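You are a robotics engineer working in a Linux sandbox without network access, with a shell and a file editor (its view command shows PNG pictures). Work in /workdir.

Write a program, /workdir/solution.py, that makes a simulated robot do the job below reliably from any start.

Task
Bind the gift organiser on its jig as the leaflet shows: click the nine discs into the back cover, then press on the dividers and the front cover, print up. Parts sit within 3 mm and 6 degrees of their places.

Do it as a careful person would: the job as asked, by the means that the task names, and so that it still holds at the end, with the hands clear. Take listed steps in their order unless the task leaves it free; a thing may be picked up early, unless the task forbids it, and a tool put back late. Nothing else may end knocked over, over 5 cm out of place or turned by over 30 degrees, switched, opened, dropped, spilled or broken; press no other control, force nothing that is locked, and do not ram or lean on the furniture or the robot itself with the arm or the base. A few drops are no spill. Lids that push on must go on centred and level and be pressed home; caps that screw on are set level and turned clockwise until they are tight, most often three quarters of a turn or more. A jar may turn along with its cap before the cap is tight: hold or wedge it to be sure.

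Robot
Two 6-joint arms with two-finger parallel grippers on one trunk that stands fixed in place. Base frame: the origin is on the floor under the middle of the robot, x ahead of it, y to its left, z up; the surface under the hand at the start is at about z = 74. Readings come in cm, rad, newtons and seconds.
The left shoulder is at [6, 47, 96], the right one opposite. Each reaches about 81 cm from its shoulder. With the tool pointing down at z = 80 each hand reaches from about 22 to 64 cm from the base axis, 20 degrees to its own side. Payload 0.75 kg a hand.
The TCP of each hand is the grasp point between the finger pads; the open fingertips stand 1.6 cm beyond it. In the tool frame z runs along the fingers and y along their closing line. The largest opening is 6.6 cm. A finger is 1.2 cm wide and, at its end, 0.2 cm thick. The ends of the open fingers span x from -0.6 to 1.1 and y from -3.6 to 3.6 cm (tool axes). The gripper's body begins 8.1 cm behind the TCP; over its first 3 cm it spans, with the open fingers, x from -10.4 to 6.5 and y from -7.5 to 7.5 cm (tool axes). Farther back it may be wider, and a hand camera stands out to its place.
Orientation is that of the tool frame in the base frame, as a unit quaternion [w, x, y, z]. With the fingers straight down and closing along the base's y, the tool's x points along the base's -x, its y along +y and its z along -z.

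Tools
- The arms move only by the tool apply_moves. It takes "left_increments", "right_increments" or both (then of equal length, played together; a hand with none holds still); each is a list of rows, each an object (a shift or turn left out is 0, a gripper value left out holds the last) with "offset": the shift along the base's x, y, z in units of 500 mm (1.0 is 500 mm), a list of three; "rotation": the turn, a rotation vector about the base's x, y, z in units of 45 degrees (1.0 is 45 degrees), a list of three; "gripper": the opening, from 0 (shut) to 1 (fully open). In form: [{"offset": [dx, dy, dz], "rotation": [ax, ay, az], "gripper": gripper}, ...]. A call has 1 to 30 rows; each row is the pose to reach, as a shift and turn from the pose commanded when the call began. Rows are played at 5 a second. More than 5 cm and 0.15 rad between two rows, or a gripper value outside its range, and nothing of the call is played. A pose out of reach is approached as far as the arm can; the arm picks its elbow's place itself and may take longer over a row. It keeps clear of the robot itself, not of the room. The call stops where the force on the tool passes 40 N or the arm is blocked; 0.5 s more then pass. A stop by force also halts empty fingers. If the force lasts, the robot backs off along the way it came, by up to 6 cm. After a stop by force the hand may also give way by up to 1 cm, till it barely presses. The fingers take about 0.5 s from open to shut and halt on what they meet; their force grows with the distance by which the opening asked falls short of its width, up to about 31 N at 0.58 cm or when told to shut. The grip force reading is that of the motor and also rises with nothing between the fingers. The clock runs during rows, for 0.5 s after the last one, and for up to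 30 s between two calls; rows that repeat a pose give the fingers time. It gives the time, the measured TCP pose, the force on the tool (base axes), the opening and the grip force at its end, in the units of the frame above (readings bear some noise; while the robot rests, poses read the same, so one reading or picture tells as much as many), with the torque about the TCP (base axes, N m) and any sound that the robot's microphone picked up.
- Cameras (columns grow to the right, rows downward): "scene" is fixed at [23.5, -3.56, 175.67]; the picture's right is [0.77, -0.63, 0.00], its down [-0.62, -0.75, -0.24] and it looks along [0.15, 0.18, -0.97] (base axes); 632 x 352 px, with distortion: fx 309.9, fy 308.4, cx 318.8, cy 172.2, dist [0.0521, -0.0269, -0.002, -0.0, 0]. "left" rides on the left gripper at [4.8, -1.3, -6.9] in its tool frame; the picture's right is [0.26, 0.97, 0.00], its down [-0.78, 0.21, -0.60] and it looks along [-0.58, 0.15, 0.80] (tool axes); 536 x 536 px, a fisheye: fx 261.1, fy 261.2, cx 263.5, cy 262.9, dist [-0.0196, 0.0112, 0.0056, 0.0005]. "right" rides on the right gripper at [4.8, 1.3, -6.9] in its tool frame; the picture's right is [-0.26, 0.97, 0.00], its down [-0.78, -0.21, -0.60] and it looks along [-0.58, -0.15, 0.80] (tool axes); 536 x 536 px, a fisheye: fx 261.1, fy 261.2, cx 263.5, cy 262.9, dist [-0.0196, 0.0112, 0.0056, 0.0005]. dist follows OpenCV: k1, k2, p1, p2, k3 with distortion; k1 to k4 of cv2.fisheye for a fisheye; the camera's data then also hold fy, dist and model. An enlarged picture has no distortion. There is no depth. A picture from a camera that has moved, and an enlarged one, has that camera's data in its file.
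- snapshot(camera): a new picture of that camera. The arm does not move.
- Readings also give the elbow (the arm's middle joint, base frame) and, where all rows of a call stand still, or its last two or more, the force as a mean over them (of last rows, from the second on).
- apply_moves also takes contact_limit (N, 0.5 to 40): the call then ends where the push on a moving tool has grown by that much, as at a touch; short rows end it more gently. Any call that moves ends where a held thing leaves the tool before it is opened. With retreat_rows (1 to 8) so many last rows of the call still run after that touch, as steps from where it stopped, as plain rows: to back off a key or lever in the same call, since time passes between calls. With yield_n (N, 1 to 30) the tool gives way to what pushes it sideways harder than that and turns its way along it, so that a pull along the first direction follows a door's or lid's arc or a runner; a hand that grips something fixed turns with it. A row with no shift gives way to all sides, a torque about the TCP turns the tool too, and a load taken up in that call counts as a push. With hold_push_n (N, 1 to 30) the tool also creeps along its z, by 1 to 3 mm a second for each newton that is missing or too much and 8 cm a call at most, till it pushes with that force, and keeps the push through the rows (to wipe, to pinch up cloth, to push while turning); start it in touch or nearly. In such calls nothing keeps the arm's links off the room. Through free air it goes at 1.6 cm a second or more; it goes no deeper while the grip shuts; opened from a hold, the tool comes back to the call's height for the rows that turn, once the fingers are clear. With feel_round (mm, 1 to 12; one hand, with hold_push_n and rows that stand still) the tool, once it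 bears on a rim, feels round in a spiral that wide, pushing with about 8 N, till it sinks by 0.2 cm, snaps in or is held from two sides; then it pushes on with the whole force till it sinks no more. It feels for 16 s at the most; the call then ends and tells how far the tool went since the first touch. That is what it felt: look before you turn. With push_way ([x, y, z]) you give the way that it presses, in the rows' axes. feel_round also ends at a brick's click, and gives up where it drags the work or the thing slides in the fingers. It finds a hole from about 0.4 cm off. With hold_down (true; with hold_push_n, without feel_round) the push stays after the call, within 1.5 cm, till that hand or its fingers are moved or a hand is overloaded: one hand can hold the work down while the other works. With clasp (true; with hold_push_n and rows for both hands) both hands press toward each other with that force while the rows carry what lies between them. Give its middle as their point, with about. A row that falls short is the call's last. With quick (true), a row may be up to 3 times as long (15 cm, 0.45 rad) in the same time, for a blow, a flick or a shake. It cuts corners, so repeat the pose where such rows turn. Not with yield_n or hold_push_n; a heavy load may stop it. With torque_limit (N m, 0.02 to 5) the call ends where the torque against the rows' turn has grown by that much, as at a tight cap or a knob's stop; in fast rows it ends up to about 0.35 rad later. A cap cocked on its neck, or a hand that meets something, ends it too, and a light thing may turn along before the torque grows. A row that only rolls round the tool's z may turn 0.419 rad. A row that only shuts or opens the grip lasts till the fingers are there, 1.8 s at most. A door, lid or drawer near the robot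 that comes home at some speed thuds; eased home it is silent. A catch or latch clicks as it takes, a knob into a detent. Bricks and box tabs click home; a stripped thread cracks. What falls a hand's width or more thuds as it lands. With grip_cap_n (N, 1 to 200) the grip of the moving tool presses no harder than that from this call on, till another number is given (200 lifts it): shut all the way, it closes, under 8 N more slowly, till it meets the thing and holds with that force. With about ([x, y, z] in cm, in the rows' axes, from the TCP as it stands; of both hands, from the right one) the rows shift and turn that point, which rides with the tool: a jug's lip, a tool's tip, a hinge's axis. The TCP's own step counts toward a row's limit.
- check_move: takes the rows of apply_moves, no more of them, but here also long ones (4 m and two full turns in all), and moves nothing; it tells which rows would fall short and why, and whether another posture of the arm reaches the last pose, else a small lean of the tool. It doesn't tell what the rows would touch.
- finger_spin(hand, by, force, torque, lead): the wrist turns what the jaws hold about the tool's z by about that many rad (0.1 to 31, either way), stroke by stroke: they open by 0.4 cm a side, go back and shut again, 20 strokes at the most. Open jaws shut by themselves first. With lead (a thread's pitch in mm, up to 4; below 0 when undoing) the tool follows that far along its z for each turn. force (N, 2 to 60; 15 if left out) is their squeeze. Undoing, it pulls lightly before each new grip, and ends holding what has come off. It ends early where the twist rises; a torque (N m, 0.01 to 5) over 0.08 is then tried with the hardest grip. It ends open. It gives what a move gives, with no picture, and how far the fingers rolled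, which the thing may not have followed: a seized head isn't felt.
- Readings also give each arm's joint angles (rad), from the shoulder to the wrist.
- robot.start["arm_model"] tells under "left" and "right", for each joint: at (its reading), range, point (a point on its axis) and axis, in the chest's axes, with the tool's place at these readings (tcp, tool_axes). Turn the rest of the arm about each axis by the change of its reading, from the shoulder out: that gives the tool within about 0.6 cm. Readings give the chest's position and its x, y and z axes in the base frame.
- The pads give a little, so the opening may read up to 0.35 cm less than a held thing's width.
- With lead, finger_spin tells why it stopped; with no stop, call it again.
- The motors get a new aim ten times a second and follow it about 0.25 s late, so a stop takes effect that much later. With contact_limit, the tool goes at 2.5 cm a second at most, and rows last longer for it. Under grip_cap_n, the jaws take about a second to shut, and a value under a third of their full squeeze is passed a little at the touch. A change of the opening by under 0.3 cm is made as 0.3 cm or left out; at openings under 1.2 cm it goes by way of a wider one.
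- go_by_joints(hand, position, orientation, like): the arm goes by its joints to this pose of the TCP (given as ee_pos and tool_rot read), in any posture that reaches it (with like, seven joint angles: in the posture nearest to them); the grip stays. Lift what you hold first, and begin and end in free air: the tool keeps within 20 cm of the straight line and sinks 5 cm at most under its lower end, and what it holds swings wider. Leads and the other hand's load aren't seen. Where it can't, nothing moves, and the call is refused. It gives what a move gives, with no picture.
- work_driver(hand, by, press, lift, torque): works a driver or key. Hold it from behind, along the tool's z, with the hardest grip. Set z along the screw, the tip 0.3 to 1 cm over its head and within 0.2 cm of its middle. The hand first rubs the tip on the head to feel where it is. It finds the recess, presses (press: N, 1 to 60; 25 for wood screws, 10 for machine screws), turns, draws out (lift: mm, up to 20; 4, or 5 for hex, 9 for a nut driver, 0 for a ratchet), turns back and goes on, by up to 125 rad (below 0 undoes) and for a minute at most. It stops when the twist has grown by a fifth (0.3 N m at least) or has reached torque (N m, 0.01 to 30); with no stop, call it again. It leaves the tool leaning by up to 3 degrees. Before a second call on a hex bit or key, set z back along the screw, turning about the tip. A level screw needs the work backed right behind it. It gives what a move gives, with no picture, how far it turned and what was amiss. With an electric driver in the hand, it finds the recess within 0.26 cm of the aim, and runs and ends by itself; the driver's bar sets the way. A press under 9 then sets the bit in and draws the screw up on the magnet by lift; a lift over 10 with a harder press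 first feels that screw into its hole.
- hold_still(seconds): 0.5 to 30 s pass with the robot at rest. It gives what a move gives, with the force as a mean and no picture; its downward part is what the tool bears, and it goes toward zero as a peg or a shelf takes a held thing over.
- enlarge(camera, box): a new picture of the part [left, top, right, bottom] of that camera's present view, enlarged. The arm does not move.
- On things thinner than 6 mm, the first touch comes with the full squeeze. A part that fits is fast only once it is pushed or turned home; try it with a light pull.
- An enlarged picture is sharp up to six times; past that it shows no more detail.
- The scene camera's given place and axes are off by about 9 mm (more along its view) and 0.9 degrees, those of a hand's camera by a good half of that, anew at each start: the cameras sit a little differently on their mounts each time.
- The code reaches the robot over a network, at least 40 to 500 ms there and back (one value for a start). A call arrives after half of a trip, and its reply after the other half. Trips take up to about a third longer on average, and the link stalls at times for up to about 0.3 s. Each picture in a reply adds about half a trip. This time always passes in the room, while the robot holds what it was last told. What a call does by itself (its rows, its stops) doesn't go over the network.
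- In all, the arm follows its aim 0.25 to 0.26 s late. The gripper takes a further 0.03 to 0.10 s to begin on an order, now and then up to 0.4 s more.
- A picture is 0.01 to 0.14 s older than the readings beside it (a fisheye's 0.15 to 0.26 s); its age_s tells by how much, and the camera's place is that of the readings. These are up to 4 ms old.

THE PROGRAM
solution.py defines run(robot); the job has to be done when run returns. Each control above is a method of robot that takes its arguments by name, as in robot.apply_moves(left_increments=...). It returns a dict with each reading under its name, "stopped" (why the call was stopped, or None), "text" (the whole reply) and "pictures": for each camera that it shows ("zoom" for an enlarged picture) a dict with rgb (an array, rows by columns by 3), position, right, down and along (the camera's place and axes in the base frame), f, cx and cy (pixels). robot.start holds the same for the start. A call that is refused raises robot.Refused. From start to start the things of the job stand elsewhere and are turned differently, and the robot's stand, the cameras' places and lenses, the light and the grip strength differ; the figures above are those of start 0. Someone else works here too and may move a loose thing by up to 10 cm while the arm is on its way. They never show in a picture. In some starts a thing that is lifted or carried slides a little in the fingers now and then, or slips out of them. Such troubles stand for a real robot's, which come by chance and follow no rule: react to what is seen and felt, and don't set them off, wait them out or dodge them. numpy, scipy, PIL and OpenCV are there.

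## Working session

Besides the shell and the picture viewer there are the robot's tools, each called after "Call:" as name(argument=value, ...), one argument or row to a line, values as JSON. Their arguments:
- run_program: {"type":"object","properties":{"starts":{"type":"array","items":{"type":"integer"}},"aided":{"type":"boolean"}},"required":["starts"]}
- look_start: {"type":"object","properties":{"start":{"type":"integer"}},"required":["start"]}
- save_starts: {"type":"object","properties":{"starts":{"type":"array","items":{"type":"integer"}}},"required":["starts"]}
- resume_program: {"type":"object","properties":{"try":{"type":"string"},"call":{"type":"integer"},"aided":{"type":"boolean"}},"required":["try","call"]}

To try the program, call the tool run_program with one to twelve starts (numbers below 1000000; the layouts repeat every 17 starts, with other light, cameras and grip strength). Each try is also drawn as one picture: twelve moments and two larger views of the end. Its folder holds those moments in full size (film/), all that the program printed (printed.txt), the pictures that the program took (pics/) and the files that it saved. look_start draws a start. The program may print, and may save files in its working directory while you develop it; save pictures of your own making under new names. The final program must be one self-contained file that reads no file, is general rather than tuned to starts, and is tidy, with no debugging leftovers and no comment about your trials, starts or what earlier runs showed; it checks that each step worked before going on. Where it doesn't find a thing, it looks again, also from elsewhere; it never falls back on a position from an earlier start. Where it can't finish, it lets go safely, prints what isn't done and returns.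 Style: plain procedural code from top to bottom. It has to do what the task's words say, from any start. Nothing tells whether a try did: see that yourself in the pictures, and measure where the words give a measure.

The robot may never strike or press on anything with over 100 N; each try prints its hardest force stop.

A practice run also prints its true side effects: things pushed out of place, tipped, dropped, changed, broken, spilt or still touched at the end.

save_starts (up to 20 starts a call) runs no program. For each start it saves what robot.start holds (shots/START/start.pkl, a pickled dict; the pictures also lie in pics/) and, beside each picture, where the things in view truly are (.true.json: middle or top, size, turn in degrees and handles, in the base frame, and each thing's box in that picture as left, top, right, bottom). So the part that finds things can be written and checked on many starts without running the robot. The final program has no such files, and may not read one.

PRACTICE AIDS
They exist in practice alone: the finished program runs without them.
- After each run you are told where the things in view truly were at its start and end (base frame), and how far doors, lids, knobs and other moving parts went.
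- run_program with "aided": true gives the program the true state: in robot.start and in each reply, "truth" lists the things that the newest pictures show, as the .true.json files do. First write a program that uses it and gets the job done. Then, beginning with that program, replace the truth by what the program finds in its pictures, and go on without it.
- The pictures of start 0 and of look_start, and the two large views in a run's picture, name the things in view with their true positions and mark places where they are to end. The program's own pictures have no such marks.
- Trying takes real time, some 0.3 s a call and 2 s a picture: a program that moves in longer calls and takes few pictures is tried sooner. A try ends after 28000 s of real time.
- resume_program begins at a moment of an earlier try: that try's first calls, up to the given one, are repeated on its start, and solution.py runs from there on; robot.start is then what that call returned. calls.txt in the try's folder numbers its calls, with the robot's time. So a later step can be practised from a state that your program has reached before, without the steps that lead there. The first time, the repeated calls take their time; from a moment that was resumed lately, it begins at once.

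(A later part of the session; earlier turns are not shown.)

```bash
cd /workdir/dev && cat mot.py && cat discs.py
```

```text
# ---------------------------------------------------------------- moving the arms

HANDS = ('left', 'right')
DOWN = np.diag([-1.0, 1.0, -1.0])
JOINTS = [0, 1, 3, 4, 5, 6]
SLACK = np.array([0.001, 0.017, 0.005, 0.001, 0.002, 0.0015])
CREEP_TIME = 20
state = {}


def tool(hand):
    """The tool's pose as the arm reads it."""
    return tool_frame(state['reply'], hand)


def joints(hand):
    return np.array(state['reply'][hand + '_joint angles'])[JOINTS]


def push(hand):
    """The upward force on the tool."""
    return state['reply'][hand + '_contact_force'][2]


def opening(hand):
    return state['reply'][hand + '_width']


def jacobian(hand):
    arm = state['robot'].start['arm_model'][hand]
    T, points, axes = np.eye(4), [], []
    for j, angle in zip(JOINTS, joints(hand)):
        point, axis = np.array(arm['point'][j]), np.array(arm['axis'][j])
        points.append(carry(T, point))
        axes.append(T[:3, :3] @ axis)
        T = T @ frame(point, turn(axis * (angle - arm['at'][j]))) @ frame(-point)
    return np.vstack([np.cross(axes, carry(T, arm['tcp']) - np.array(points)).T, np.array(axes).T])


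def gap(T, goal):
    """The shift and turn that lead from T to goal."""
    return np.r_[goal[:3, 3] - T[:3, 3], turn_of(goal[:3, :3] @ T[:3, :3].T)]


def play(hand, steps, grip=None, **options):
    """Play rows of shift (cm) and turn (rad), and keep count of how far each joint trails its command."""
    rows = [{'offset': (s[:3] / 50).tolist(), 'rotation': (s[3:] / (np.pi / 4)).tolist()} for s in np.array(steps, float)]
    if grip is not None:
        for row, width in zip(rows, np.atleast_1d(grip)):
            row['gripper'] = float(np.clip(width / 6.6, 0, 1))
    before, J = joints(hand), jacobian(hand)
    reply = state['robot'].apply_moves(**{hand + '_increments': rows}, **options)
    idle = HANDS[hand == 'left']
    state['trail'][idle] *= np.exp((state['reply']['clock'] - reply['clock']) / CREEP_TIME)
    state['reply'] = reply
    state['snaps'] += 'snap' in reply['text']
    moved = joints(hand) - before
    early, late = np.linalg.solve(J, steps[-1]), np.linalg.solve(jacobian(hand), steps[-1])
    trail = np.where(np.abs(moved) > 0.006, np.sign(moved) * SLACK, state['trail'][hand] + (early + late) / 2 - moved)
    turned_back = (early * late < 0) & (np.abs(late - early) > 4 * SLACK)
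    way_back = np.sign(late) * late ** 2 / np.maximum(2 * np.abs(late - early), 1e-6)
    state['trail'][hand] = np.clip(np.where(turned_back, np.sign(early) * SLACK + way_back, trail), -SLACK, SLACK)
    if reply['stopped']:
        state['trail'][hand] = np.zeros(6)
    LOG(hand, steps, grip, options, reply, (early + late) / 2, moved)  #D
    return reply


def shift(hand, step, pace=3.5, rest=0, lead=np.zeros(6), **options):
    """One straight move by a shift and turn, eased at both ends; lead is added from the first row on."""
    step = np.r_[step, np.zeros(6 - len(step))]
    n = int(max(1, np.ceil(np.linalg.norm(step[:3]) / pace), np.ceil(np.linalg.norm(step[3:]) / 0.11)))
    if n + rest > 29:
        shift(hand, step / 2, pace, 0, lead, **options)
        return shift(hand, step / 2, pace, rest, **options)
    t = np.arange(0 if lead.any() else 1, n + 1) / n
    t -= 0.25 * np.sin(2 * np.pi * t) / (2 * np.pi)
    return play(hand, lead + np.outer(np.r_[t, np.ones(rest)], step), **options)


def loosen(hand, turns):
    """The extra command that the joints need to come loose from their friction for these turns."""
    return jacobian(hand) @ np.where(turns != 0, np.sign(turns) * SLACK - state['trail'][hand], 0)


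def go(hand, goal, rest=1, **options):
    """Move straight to a pose. Joints that are nearly right stay as they are."""
    step = gap(tool(hand), goal)
    J = jacobian(hand)
    turns = np.linalg.solve(J, step)
    turns[np.abs(turns) * np.maximum(np.linalg.norm(J[:3], axis=0), 10) < 0.08] = 0
    return shift(hand, J @ turns, rest=rest, lead=loosen(hand, turns), **options)


def trim(hand, goal, within, tries=6):
    """Bring the fingertips sideways to a pose with the wrist, whose joints move most finely.

    within: the distances allowed along the tool's x and y."""
    for n in range(tries + 1):
        across = tool(hand)[:3, :2]
        miss = gap(tool(hand), goal)[:3] @ across
        if (np.abs(miss) < within).all() or n == tries:
            return (np.abs(miss) < within).all()
        if np.linalg.norm(miss) > 0.45:
            go(hand, goal, rest=2)
        else:
            turns = np.zeros(6)
            turns[3:5] = 0.8 * np.linalg.solve(across.T @ jacobian(hand)[:3, 3:5], miss)
            turns[np.abs(turns) < 0.0008] = 0
            shift(hand, jacobian(hand) @ turns + loosen(hand, turns), rest=2)


def height_over(hand, goal):
    return tool(hand)[2, 3] - goal[2, 3]


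def come_down(hand, goal, heights):
    """Descend toward a pose by stages, each of which puts right what the last one missed. It never turns back up."""
    for height in heights:
        if height_over(hand, goal) > height + 0.2:
            go(hand, above(goal, height), rest=2, pace=1.2)


def sink(hand, goal, height):
    """Descend a last short way, with the wrist alone keeping the fingertips over the pose."""
    miss, J = gap(tool(hand), above(goal, height)), jacobian(hand)
    turns = np.linalg.solve(J, [0, 0, min(miss[2], -0.1), 0, 0, 0])
    turns[3:5] += 0.8 * np.linalg.solve(J[:2, 3:5], np.clip(miss[:2], -0.4, 0.4))
    shift(hand, J @ turns, pace=0.3, rest=2, lead=loosen(hand, turns))


def lean_on(hand, force, step):
    """Push down till something clicks or the force is reached. Returns how far the command then lies too deep."""
    snaps, aim = state['snaps'], tool(hand)[2, 3]
    for _ in range(14):
        if state['snaps'] > snaps or push(hand) > force:
            break
        if shift(hand, [0, 0, -step], pace=0.25, rest=2)['stopped']:
            return 0
        aim -= step
    return tool(hand)[2, 3] - aim


def set_grip(hand, width):
    play(hand, np.zeros((2, 6)), grip=width)


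# ---------------------------------------------------------------- looking

def look(hand):
    """A picture from a hand's camera, and the transform from the world to that camera's true axes."""
    pic = state['robot'].snapshot(camera=hand)['pictures'][hand]
    read = camera_frame(pic) @ state['nominal'][hand]
    return pic, state['mount'][hand] @ inv(frame(read[:3, 3], state['skew'][hand] @ read[:3, :3]))


def as_read(hand, T):
    """What the arm has to read for the tool to be truly at T."""
    return frame(T[:3, 3], state['skew'][hand].T @ T[:3, :3])


def truly(hand):
    T = tool(hand)
    return frame(T[:3, 3], state['skew'][hand] @ T[:3, :3])


def above(T, height):
    return frame([0, 0, height]) @ T


def begin(robot):
    state.update(robot=robot, reply=robot.start, snaps=0, trail={h: np.zeros(6) for h in HANDS},
                 skew={h: np.eye(3) for h in HANDS}, nominal={}, mount={}, clear={h: 0 for h in HANDS},
                 full=list(range(9)), seated=[], bound=[], sorter=None, slots={}, offset=np.zeros(3))


# ---------------------------------------------------------------- finding the jig and the holder

UPRIGHT = rz(-90) @ DOWN
LOOKOUTS = [(42, 20, 102), (42, 34, 102), (50, 26, 100), (34, 26, 102)]


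def calibrate(hand):
    """Learn from its open fingers where a hand's camera sits. Tells how clearly they showed at best."""
    pic = state['robot'].snapshot(camera=hand)['pictures'][hand]
    nominal = state['nominal'].setdefault(hand, inv(camera_frame(pic)) @ tool(hand))
    mount, clear = fit_fingers(pic, nominal, opening(hand))
    P('mount', hand, vec(inv(nominal) @ mount), clear)  #D
    if clear >= state['clear'][hand]:
        state['mount'][hand], state['clear'][hand] = mount, clear
    return state['clear'][hand]


def eye_of(C):
    return inv(C)[:3, 3]


def see_jig(reach=0.6, yaws=(0,)):
    """Measure the jig with the left camera. Its axes tell how the hand is truly turned.

    Returns the picture, or None where the jig didn't show clearly."""
    pic, C = look('left')
    J = state['jig']

    def model(T):
        return jig_outline(eye_of(C @ T), state['seated'], not state['bound'])

    shifts = lattice(span(reach, 0.2), span(reach, 0.2), span(0.5, 0.5))
    found = [best_shift(pic, C @ J @ frame(axes=rz(a)), model(J), shifts) + (a,) for a in yaws]
    step, _, yaw = max(found, key=lambda f: f[1])
    T, on = fit_outline([(pic, C)], model, J, [2, 2, 3, 2, 2, 2], [5, 3, 2, 2], start=J @ frame(axes=rz(yaw)) @ frame(step))
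    P('jig', vec(T), on.mean(), on.sum())  #D
    save('jig', (pic, C @ T, list(state['seated']), on, state['mount']['left']))  #D
    if on.mean() < (0.22 if holds_disc() else 0.5):
        return None
    E, p = T[:3, :3].T, tool('left')[:3, 3]
    state['skew']['left'] = E @ state['skew']['left']
    state['jig'] = frame(p + E @ (T[:3, 3] - p))
    P('    =>', state['jig'][:3, 3], 'skew', np.degrees(turn_of(state['skew']['left'])))  #D
    return pic


def find_jig():
    for place in LOOKOUTS:
        go('left', frame(place, UPRIGHT))
        calibrate('left')
        J, match = search_table(*look('left'), JIG_PATTERN, 76.6, 0)
        if match > 0.35:
            go('left', frame(J[:3, 3] + [0, -3, 13], UPRIGHT))
            clear = calibrate('left')
            J, match = search_table(*look('left'), JIG_PATTERN, 76.6, 0)
            state['jig'] = frame(J[:3, 3])
            P('search', vec(J), match)  #D
            if clear > 0.6 and see_jig(1.2, span(8, 2)) and see_jig():
                return True
    return False


def see_holder(reach):
    """Measure the holder with the left camera. Tells whether it showed within reach of where it was."""
    pic, C = look('left')
    H = frame(np.r_[state['holder'][:2, 3], state['jig'][2, 3] - 0.97], state['holder'][:3, :3])

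    def model(T):
        return holder_outline(eye_of(C @ T), state['full'])

    shifts = lattice(span(reach, 0.15), span(reach, 0.15), [0])
    found = [best_shift(pic, C @ H @ frame(axes=rz(a)), model(H), shifts) + (a,) for a in span(4, 2)]
    step, _, yaw = max(found, key=lambda f: f[1])
    start = H @ frame(axes=rz(yaw)) @ frame(step)
    outline = model(start)
    T, on = fit_outline([(pic, C)], outline, H, [0.7, 0.7, 4, 2, 2, 0.3], [6, 4, 3, 2], start=start)
    points = outline[:, :3]
    shown = in_view(pic, pixels(pic, carry(C @ T, points)))
    rim = shown & ((np.abs(points[:, 0]) > 9.9) | (np.abs(points[:, 1]) > 7.9))
    P('holder', vec(T), on[0, shown].mean(), on[0, rim].mean(), shown.mean())  #D
    save('holder', (pic, C @ T, list(state['full']), on))  #D
    if shown.mean() < 0.2 or on[0, shown].mean() < 0.4 or on[0, rim].sum() < 0.35 * rim.sum():
        return False
    state['holder'] = frame(T[:3, 3], rz(np.degrees(turn_of(T)[2])))
    return True


def find_holder():
    for place in LOOKOUTS[1:] + LOOKOUTS[:1]:
        go('left', as_read('left', frame(place, UPRIGHT)))
        H, match = search_table(*look('left'), HOLDER_PATTERN, 75.6, state['jig'][1, 3] + 9)
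        P('search', vec(H), match)  #D
        if match > 0.35:
            state['holder'] = H
            go('left', as_read('left', H @ frame([0, 0, 14], UPRIGHT)))
            if see_holder(2.1):
                return True
    return False


# ---------------------------------------------------------------- the discs

GRASP = frame([0, -0.15, 1.8], UPRIGHT)
SHOULDER = np.array([6, 47])


def leaning(place, least=0):
    """A place in the jig's frame, as a pose for the left hand. At far places it leans, which keeps the elbow bent."""
    place = carry(state['jig'], place)
    return frame(place, rx(-np.clip(3.5 * (np.linalg.norm(place[:2] - SHOULDER) - 54), least, 25)))


def holds_disc():
    return 0.35 < opening('left') < 0.85


def take_disc():
    """Lift the next disc out of the holder. Tells whether the hand then holds it."""
    def goal():
        return as_read('left', state['holder'] @ frame(SEATS[seat]) @ GRASP)

    seat = state['full'][0]
    go('left', above(goal(), 5), grip=2.2)
    seen = see_holder(0.9)
    if seen:
        come_down('left', goal(), (3.2, 1.9))
        seen = see_holder(0.3)
    if not seen:
        shift('left', [0, 0, 6])
        find_holder()
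        return False
    trim('left', above(goal(), height_over('left', goal())), (0.2, 0.2))
    come_down('left', goal(), (0.7, 0))
    trim('left', above(goal(), height_over('left', goal())), (0.15, 0.1))
    P('grasp', vec(inv(goal()) @ tool('left')))  #D
    set_grip('left', 0)
    state['full'].remove(seat)
    if not holds_disc():
        state['full'].append(seat)
        set_grip('left', 2.2)
    go('left', above(goal(), 2.5), pace=0.8, rest=0)
    go('left', above(goal(), 6), rest=0)
    return holds_disc()


def held_disc(pic):
    """Where the disc is between the fingers, in the tool's axes."""
    mount, guess = state['mount']['left'], inv(GRASP)

    def model(T):
        outline = disc_outline(np.zeros(3), eye_of(mount @ T), -RADIUS, 0.07)
        return outline[(outline[:, 1] > 0.9) | ((outline[:, 1] < 0) & (np.abs(outline[:, 6]) < 0.6))]

    step, _ = best_shift(pic, mount @ guess, model(guess), lattice(span(0.1, 0.05), span(0.8, 0.1), span(0.8, 0.2)))
    T, on = fit_outline([(pic, mount)], model, guess, [0.1, 0.3, 0.3, 0.05, 0.4, 0.3], [4, 3, 2], start=guess @ frame(step))
    P('held', vec(inv(guess) @ T), on.mean())  #D
    save('held', (pic, mount @ T, on))  #D
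    return frame(T[:3, 3], guess[:3, :3])


def hover_disc(k):
    """Bring the held disc right over pocket k. Returns what the arm has to read with it seated, or None."""
    goal = as_read('left', leaning(POCKETS[k]) @ GRASP)
    go('left', above(goal, 5))
    come_down('left', goal, (3.6, 2.7))
    for _ in range(4):
        pic = holds_disc() and (see_jig() or see_jig(1.2, span(4, 2)))
        if not pic:
            return None
        goal = as_read('left', leaning(POCKETS[k]) @ inv(held_disc(pic)))
        P('hover', gap(goal, tool('left'))[:3])  #D
        if (np.abs(gap(tool('left'), goal)[:3]) < (0.1, 0.25, 1.85)).all():
            break
        come_down('left', goal, (1.6,))
        trim('left', above(goal, height_over('left', goal)), (0.12, 0.04))
    return goal


def seat_disc(k):
    """Lower the held disc into pocket k and press till it clicks. A disc that misses is lifted and tried again."""
    snaps = state['snaps']
    for attempt in range(4):
        goal = hover_disc(k)
        if not holds_disc():
            return False
        if goal is None:
            find_jig_again()
            continue
        sink('left', goal, 1.0)
        sink('left', goal, 0.4)
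        P('at', gap(goal, tool('left'))[:3])  #D
        if push('left') > 10 and height_over('left', goal) > 0.6:
            shift('left', [0, 0, 4], pace=0.8)
            continue
        surplus = lean_on('left', 33, 0.35) if state['snaps'] == snaps else 0
        shift('left', [0, 0, surplus + 0.3], pace=0.6, rest=1)
        P('end', gap(goal, tool('left'))[:3])  #D
        if state['snaps'] == snaps and height_over('left', goal) > 0.6:
            shift('left', [0, 0, 4], pace=0.8)
            continue
        set_grip('left', 1.5)
        go('left', above(goal, 2.5), pace=0.8, rest=0)
        go('left', above(goal, 5), rest=0)
        if state['snaps'] == snaps:
            press_at(frame(POCKETS[k] + [0, 0, RADIUS]))
        return state['snaps'] > snaps
    return False


def find_jig_again():
    """Measure the jig afresh from over its middle."""
    go('left', above(tool('left'), 5))
    go('left', as_read('left', state['jig'] @ frame([0, -3, 13], UPRIGHT)))
    see_jig(1.2, span(8, 2))


def touch_down(T, width, lean=0):
    """Bring the left fingertips, opened by width, to just over a point in the jig's frame."""
    touch = as_read('left', leaning(T[:3, 3], lean) @ frame([0, 0, 1.85], T[:3, :3] @ UPRIGHT))
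    go('left', above(touch, 6), grip=width)
    come_down('left', touch, (2.5, 0.7))


def press_at(T):
    """Press on a point in the jig's frame with the shut left fingers till something clicks."""
    touch_down(T, 0)
    shift('left', [0, 0, lean_on('left', 33, 0.45) + 6], pace=2)


def bind_discs():
    """Click a disc into each pocket. Tells whether all nine are in."""
    for _ in range(18):
        k = len(state['seated'])
        if k == len(POCKETS) or not state['full']:
            break
        P('=== DISC', k, state['reply']['clock'])  #D
        save_state()  #D
        if take_disc():
            if seat_disc(k):
                state['seated'].append(k)
            elif holds_disc():
                break
    return len(state['seated']) == len(POCKETS)
```

```bash
cd /workdir/dev && cat sheets.py
```

```text
# ---------------------------------------------------------------- watching the sheets
# The left hand watches while the right one carries. Poses of sheets are kept in the jig's frame. The sorter's pose
# is that of a sheet in its first slot.

WATCHES = [frame([1.5, 3, 25], rz(-8) @ rx(-32) @ UPRIGHT), frame([-2, 1, 22], rx(-30) @ UPRIGHT),
           frame([5, 1, 22], rz(-16) @ rx(-30) @ UPRIGHT)]
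STANDING = rx(-90)
SORTER_FLOOR = -1.37
MIDDLE = (0, -9, 0)
CORNERS = [(-10, 0, 0), (10, 0, 0)]
TINTS = {'green': [(30, 51, 32)], 'yellow': [(186, 122, 34)], 'pink': [(115, 63, 53)], 'purple': [(69, 32, 34)],
         'blue': [(38, 47, 61)], 'floral': [(160, 115, 93), (110, 40, 27)]}


def watch(first=0):
    """Take the left hand to where it overlooks the jig and the sorter, and measure its camera against the jig."""
    for pose in WATCHES[first:] + WATCHES[:first]:
        go('left', as_read('left', state['jig'] @ pose), grip=6.6, rest=2)
        pic, C = look('left')
        C = C @ state['jig']
        model = np.vstack([jig_outline(eye_of(C), state['seated'], not state['bound']), jig_far_outline()])
        start, _ = search_pose(pic, C, model[::3], [4, 4, 4, 0.5, 0.5, 0.5], pose[:3, 3])
        T, on = fit_outline([(pic, C)], model, np.eye(4), [5, 5, 5, 0.5, 0.5, 0.5], [4, 3, 2, 2], pose[:3, 3], inv(C) @ start)
        P('watch', vec(frame(-pose[:3, 3]) @ T @ frame(pose[:3, 3])), on.mean())  #D
        save('watch', (pic, C @ T, model, on, C))  #D
        if on.mean() > 0.45:
            state['watched'], pic['eye'] = T, C @ T
            return pic
    return None


def glance():
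    """A further picture from the watching hand, with its camera from the jig."""
    pic, C = look('left')
    C = C @ state['jig'] @ state['watched']
    model = jig_outline(eye_of(C), state['seated'], False)
    T, _ = fit_outline([(pic, C)], model, np.eye(4), [0.15, 0.15, 0.15, 0.05, 0.05, 0.05], [3, 2], eye_of(C))
    P('glance', vec(T))  #D
    pic['eye'] = C @ T
    return pic


def fit_sheet(pic, name, guess, spread, pivot):
    """The pose of a sheet near guess in a picture of the watching hand, and the share of its outline that shows there."""
    model, eye = face_outline(name), pic['eye']
    start, _ = search_pose(pic, eye @ guess, model[::3], spread, pivot)
    S, on = fit_outline([(pic, eye)], model, guess, 1.5 * np.array(spread), [3, 2, 2], pivot, inv(eye) @ start)
    P('sheet', name, vec(S), on.mean(), vec(frame(-np.array(pivot)) @ inv(guess) @ S @ frame(pivot)))  #D
    save('sheet', (pic, eye, S, name, on, guess, spread, pivot))  #D
    return S, on.mean()


def sweep_sheet(pic, name, guesses, shifts):
    """The best of these guesses at a sheet's pose, each tried with all these shifts."""
    found = [best_shift(pic, pic['eye'] @ guess, face_outline(name, 0.8), shifts, 2.5) + (guess,) for guess in guesses]
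    step, _, guess = max(found, key=lambda f: f[1])
    return guess @ frame(step)


def see_sheet(pic, name, guess, spread, pivot):
    """The pose of a sheet near guess, or None. Where it doesn't show clearly, the search widens."""
    S, shown = fit_sheet(pic, name, guess, spread, pivot)
    if shown < 0.68:
        turned = [guess @ frame(pivot, rz(a)) @ frame(-np.array(pivot)) for a in span(24, 2)]
        guess = sweep_sheet(pic, name, turned, lattice(span(4, 0.3), span(4, 0.3), [0]))
        S, shown = max((S, shown), fit_sheet(pic, name, guess, [3, 3, 1.5, 0.4, 0.4, 0.6], MIDDLE), key=lambda f: f[1])
    return S if shown > 0.5 else None


def in_slot(sorter, slot):
    return sorter @ frame([0, 0, -slot * SLOT_PITCH])


def see_sorter(pic):
    """Measure the sorter by its foremost sheet: where it was last, else anywhere beside the jig."""
    slot = min(state['slots'], default=0)
    name = state['slots'].get(slot)
    spread, shown = [1, 2, 0.4, 0.5, 0.2, 0.5], 0
    if state['sorter'] is not None:
        S, shown = fit_sheet(pic, name, in_slot(state['sorter'], slot), spread, MIDDLE)
    if shown < 0.62:
        guesses = [frame([0, -42, SORTER_FLOOR], rz(yaw) @ STANDING) for yaw in span(36, 6)]
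        guess = sweep_sheet(pic, name, guesses, lattice(span(24, 0.4), [0], span(20, 0.5)))
        S, shown = fit_sheet(pic, name, guess, spread, MIDDLE)
    if shown < 0.5:
        return False
    yaw = np.degrees(np.arctan2(S[1, 0], S[0, 0]))
    state['sorter'] = in_slot(frame(np.r_[carry(S, MIDDLE)[:2], SORTER_FLOOR], rz(yaw) @ STANDING), -slot)
    return True


def name_slots(pic):
    """Tell the sheets in the sorter apart by the colours of the strips and tabs that show over one another."""
    strip = lattice(span(10.5, 0.2), [-17.72], [0.35])
    corners = pixels(pic, carry(pic['eye'], np.vstack([carry(in_slot(state['sorter'], slot), strip) for slot in (0, 5)])))
    box = np.clip(np.r_[corners.min(0) - 15, corners.max(0) + 15], 0, pic['rgb'].shape[0] - 1)
    zoom = state['robot'].enlarge(camera='left', box=[int(b) for b in box])['pictures']['zoom']
    eye = inv(camera_frame(zoom)) @ camera_frame(pic) @ pic['eye']

    def shades(slot, points):
        return np.log(colours(zoom, pixels(zoom, carry(eye @ in_slot(state['sorter'], slot), points)))[:, :3] + 8)

    tints = {name: np.log(np.array(TINTS[name]) + 8) for name in ORDER}
    light = np.mean([np.median(shades(k, strip), 0) - tints[name].mean(0) for k, name in enumerate(ORDER)], 0)
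    likeness = np.zeros((6, 6))
    for slot, k in np.ndindex(6, 6):
        a, b, _ = min(fore_edge(ORDER[k]), key=lambda piece: piece[2])
        for points in (strip, lattice(np.linspace(a, b, 40), [-18.3, -18.7], [0.35])):
            apart = (shades(slot, points) - light)[:, None] - tints[ORDER[k]]
            likeness[slot, k] += np.exp(-(apart.var(2) / 0.1 ** 2 + apart.mean(2) ** 2 / 0.5 ** 2).min(1)).mean() / 2
    slots, names = linear_sum_assignment(-likeness)
    P('likeness\n', likeness)  #D
    save('names', (zoom, eye, state['sorter']))  #D
    if likeness[slots, names].mean() > 0.3:
        state['slots'] = {int(slot): ORDER[k] for slot, k in zip(slots, names)}
    return bool(state['slots'])


def find_sorter():
    for first in range(len(WATCHES)):
        pic = watch(first)
        if pic and see_sorter(pic) and (state['slots'] or name_slots(pic)):
            return True
        state['sorter'] = None
    return False


# ---------------------------------------------------------------- taking a sheet

PEEKS = [frame([0, 4.5, -8]), frame([0, -4.5, -8]), frame([1, 6, -10])]
INCLINE = 58


def grip_on(name):
    """The tool on a sheet: by the corner nearest the robot, with the fingers pointing at the sheet's middle."""
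    half, width = sheet_size(name)
    return frame([3.75 - half, 1.3 - width, 0], rz(-45) @ rx(90) @ DOWN)


def for_right(T):
    """A pose in the jig's frame, in the right arm's world."""
    return frame(state['offset']) @ state['jig'] @ T


def see_corner(slot):
    """Measure the sorter with the right camera. Returns the pose of the sheet in this slot, or None."""
    pic, C = look('right')
    guess, p = for_right(state['sorter']), tool('right')[:3, 3]
    pivot = carry(inv(guess), p)

    def model(slots):
        return np.vstack([rim_outline(state['slots'][k], k, eye_of(C @ guess), k == min(state['slots'])) for k in slots])

    near = [k for k in state['slots'] if abs(k - slot + 0.5) < 4]
    spread = np.array([1.5, 1.5, 1.5, 0.5, 0.3, 0.5] if state['bound'] else [3, 3, 3, 0.8, 0.5, 0.8])
    start, _ = search_pose(pic, C @ guess, model(near)[::2], spread, pivot, 4000)
    T, on = fit_outline([(pic, C)], model(near), guess, spread, [4, 3, 2, 2], pivot, inv(C) @ start)
    S, own = fit_outline([(pic, C)], model([slot]), T, [1, 0.1, 0.1, 0.02, 0.02, 0.05], [8, 5, 3, 2], (0, 0, -slot * SLOT_PITCH))
    P('corner', vec(frame(-pivot) @ inv(guess) @ T @ frame(pivot)), on.mean(), 'lean', vec(inv(T) @ S)[0], own.mean())  #D
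    save('corner', (pic, C, guess, T, S, model(near), model([slot]), dict(state['slots']), slot, pivot))  #D
    if own.mean() < 0.3:
        return None
    E = guess[:3, :3] @ T[:3, :3].T
    level = frame(p, E) @ frame(-p)
    state['skew']['right'] = E @ state['skew']['right']
    state['offset'] = state['offset'] + (level @ T)[:3, 3] - guess[:3, 3]
    return in_slot(level @ S, slot)


def holds_sheet():
    """Shut on nothing, the fingers meet, and their motor presses less."""
    return opening('right') < 0.5 and (opening('right') > 0.015 or state['reply']['right_gripper_force'] > state['idle'] + 6)


def sorter_stays():
    before = state['sorter']
    return see_sorter(glance()) and np.abs(carry(before, CORNERS) - carry(state['sorter'], CORNERS)).max() < 1.5


def take_sheet(name, attempt):
    """Lift a sheet out of the sorter. Tells whether the hand then holds it."""
    slot = next(k for k, n in state['slots'].items() if n == name)
    grip = grip_on(name)
    peek = as_read('right', for_right(in_slot(state['sorter'], slot)) @ grip @ PEEKS[attempt % len(PEEKS)])
    go('right', above(peek, 3), grip=6.6)
    go('right', peek, rest=2)
    S = see_corner(slot) if sorter_stays() else None
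    if S is None:
        go('right', above(peek, 10))
        return False
    goal = as_read('right', S @ grip)
    jaws = (3.0, 2.1, 1.5)[(slot - 1 in state['slots']) + (slot + 1 in state['slots'])]
    go('right', goal @ frame([0, 0, -7.5]), grip=jaws)
    for back in (5.5, 3, 1.2, 0):
        stage = goal @ frame([0, 0, -back])
        go('right', stage, rest=2, pace=1.0)
        if back > 5:
            trim('right', stage, (0.3, 0.12))
        P('stage', vec(inv(stage) @ tool('right')))  #D
        if push('right') > 14:
            break
    if push('right') <= 14 and sorter_stays():
        set_grip('right', 0)
    if not holds_sheet():
        set_grip('right', jaws)
        go('right', goal @ frame([0, 0, -7.5]), pace=1.5)
        go('right', above(goal, 15))
        return False
    go('right', above(goal, 3), pace=1.0, rest=0)
    if holds_sheet():
        go('right', above(goal, 21.5), rest=0)
    P('lifted', vec(inv(above(goal, 21.5)) @ tool('right')))  #D
    if not holds_sheet():
        go('right', above(goal, 21.5))
        return False
    del state['slots'][slot]
    return True


# ---------------------------------------------------------------- laying a sheet on the discs

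def stack():
    """The height of the top of what is bound."""
    return 0.12 + 0.2 * len(state['bound'])


def inclined(height):
    return frame([0, SPINE, height], rx(-INCLINE))


def see_held(name, guess, spread):
    """The pose of the sheet in the right hand, if need be from other viewpoints, or None."""
    for n in range(len(WATCHES)):
        pic = holds_sheet() and (watch(n) if n else glance())
        S = see_sheet(pic, name, guess, spread, grip_on(name)[:3, 3]) if pic else None
        if S is not None:
            return S
    return None


def steer(name, S, goal, pace=1.0):
    """Move the held sheet from S to goal, and measure where it has got to."""
    before = tool('right')
    go('right', for_right(goal) @ inv(for_right(S)) @ before, rest=2, pace=pace)
    guess = inv(for_right(np.eye(4))) @ tool('right') @ inv(before) @ for_right(S)
    return see_held(name, guess, [1, 1, 1, 0.3, 0.3, 0.3])


def astray(S, goal):
    """How far the spine is off: along itself, and at its worse end across and in height."""
    return np.abs(carry(S, CORNERS) - carry(goal, CORNERS)).max(0)


def set_on_discs(name):
    """Carry the held sheet to the jig, and lower its spine between the discs. Returns its pose, or None."""
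    grip = grip_on(name)
    hover = as_read('right', for_right(inclined(7)) @ grip)
    go('right', frame([hover[0, 3], state['jig'][1, 3] - 22, state['jig'][2, 3] + 34.5], hover[:3, :3]), rest=0)
    go('right', hover, rest=2)
    S = see_held(name, inclined(7), [4, 4, 4, 0.8, 0.8, 0.8])
    seat = max(0.9, stack() + 0.15)
    for _ in range(3):
        for height in (4.2, 3.2, 2.9, 2.8, 2.7, 2.7, 2.7):
            if S is None:
                return None
            if S[2, 3] < 3.5 and (astray(S, inclined(S[2, 3])) < (0.18, 0.35, 0.35)).all():
                break
            S = steer(name, S, inclined(height))
        for height in (1.9, seat + 0.2, seat):
            if S is not None and S[2, 3] > seat + 0.35 and (height > 1.8 or push('right') < 10):
                S = steer(name, S, inclined(height), 0.4)
        if S is None or (S[2, 3] < seat + 0.6 and (astray(S, inclined(S[2, 3])) < (0.5, 0.7, 0.5)).all()):
            return S
        S = steer(name, S, inclined(4.5))
    return None


def let_down(name, S):
    """Open the fingers and let the sheet's free edge ride down the lower one, which keeps steep to clear the sorter.

    The finger slides toward the edge's middle as far as the tab lets it: a sheet borne at a corner slews off the discs."""
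    grip, start = grip_on(name), tool('right')
    width = sheet_size(name)[1] + (name == ORDER[0])
    slide = np.clip(tab_start(name) + 5.4, 0, 6.5)
    hinge = carry(S, [grip[0, 3], 0, 0])
    steep = np.degrees(np.arctan2(-S[2, 1], S[1, 1]))

    def slope(degrees):
        return rx(-degrees) @ [0, -1, 0]

    def jaws(u):
        return min(1.0 + 14 * u, 6.6)

    def pose(u):
        done = min(u, 1)
        lean = steep + (74 - steep) * done
        foot = hinge + done * (np.array([hinge[0], SPINE, stack() + 0.2]) - hinge)
        rests = foot + width * slope(steep + (13 - steep) * done) + [slide * min(u / 0.55, 1), 0, 0]
        on_finger = (width + grip[1, 3] + 1.7) * (1 - done ** 2)
        place = rests + (1.7 - on_finger) * slope(lean) + jaws(u) / 2 * (rx(-lean) @ [0, 0, 1]) - [0, 4 * (u - done), 0]
        return frame(start[:3, 3] + place - carry(S, grip[:3, 3]), rx(steep - lean) @ start[:3, :3])

    set_grip('right', jaws(0))
    stages = np.linspace(0, 1.2, 25)[1:]
    play('right', [gap(start, pose(u)) for u in np.r_[stages, stages[-1], stages[-1]]], grip=[jaws(u) for u in stages])
    P('laid', vec(inv(pose(1.2)) @ tool('right')))  #D
    for _ in range(3):
        S = see_laid(glance(), name)
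        if S is not None and carry(S, [0, -18, 0])[2] < 2.7:
            break
        go('right', frame([0, -0.7, 0.4]) @ tool('right'), pace=0.3, rest=2)
    return S


def withdraw():
    """Take the right hand straight up and then back over the sorter."""
    T, jig = tool('right'), state['jig'][:3, 3]
    go('right', frame(np.r_[T[:2, 3], jig[2] + 29], T[:3, :3]), rest=0)
    go('right', frame(jig + [-10, -31, 33], T[:3, :3]), rest=0, grip=6.6)


# ---------------------------------------------------------------- pressing a sheet home

def home():
    return frame([0, SPINE, stack() + 0.1])


def see_laid(pic, name):
    """The pose of the sheet that lies loose on the jig, or None."""
    S = see_sheet(pic, name, above(home(), 0.2), [3, 1, 2, 0.4, 0.4, 0.15], (0, 0, 0))
    if S is not None and (astray(S, home()) < (0.5, 0.5, 0.8)).all() and abs(S[2, 1]) < 0.07:
        S, _ = fit_outline([(pic, pic['eye'])], label_outline(name, 0.1), home(), [0.3, 0.1, 3, 0.5, 0.5, 0.03], [3, 2, 2], (0, 0, 0), S)
        P('flat', vec(S))  #D
    return S


def slide_sheet(S):
    """Stroke a sheet toward its place. One that rides on the discs is first drawn clear of them, and turned with two fingers."""
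    yaw, spot = np.arctan2(S[1, 0], S[0, 0]), frame([0, -10.5, 0])
    lined_up = abs(S[0, 3]) < 0.35 and carry(S, CORNERS)[:, 1].max() < 0.1
    way = (frame([0, SPINE + 0.3 if lined_up else -2.0, 0]) @ spot - S @ spot)[:3, 3] * [1, 1, 0]
    snaps = state['snaps']
    touch_down(S @ spot, 6.6 if abs(yaw) > 0.09 else 0, 12)
    lean_on('left', 6, 0.25)
    goal = frame(tool('left')[:3, 3] + way, turn([0, 0, -yaw]) @ tool('left')[:3, :3])
    for _ in range(4):
        step = gap(tool('left'), goal) * [1, 1, 0, 0, 0, 1]
        if step[:3] @ way < 0.15 * np.linalg.norm(way) or state['snaps'] > snaps:
            break
        shift('left', step, pace=0.15, rest=2, hold_push_n=3)
    shift('left', [0, 0, 7], pace=1.0)


def press_on(name, S):
    """Square the laid sheet with the discs and press it home. Tells whether it clicked."""
    snaps, pressed = state['snaps'], False
    for attempt in range(9):
        if S is not None:
            pressed = not pressed and (astray(S, home())[:2] < 0.2 + 0.04 * attempt).all()
            if pressed:
                press_at(S @ frame([1.3, -2.75, 0]))
            else:
                slide_sheet(S)
            ptruth(name)  #D
            if state['snaps'] > snaps:
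                return True
        pic = watch(attempt % len(WATCHES) if S is None else 0)
        S = pic and see_laid(pic, name)
    return False


def bind_sheet(name):
    """Take a sheet from the sorter, lay it on the discs and press it home. Tells whether it is bound."""
    P('=====', name, state['reply']['clock'])  #D
    save_state()  #D
    if not any(find_sorter() and take_sheet(name, attempt) for attempt in range(5)):
        return False
    snaps = state['snaps']
    S = set_on_discs(name)
    ptruth(name)  #D
    if holds_sheet():
        if S is None:
            S = inclined(2.6)
            go('right', as_read('right', for_right(S) @ grip_on(name)), rest=2, pace=1.0)
        S = let_down(name, S)
    withdraw()
    ptruth(name)  #D
    return state['snaps'] > snaps or press_on(name, S)
```

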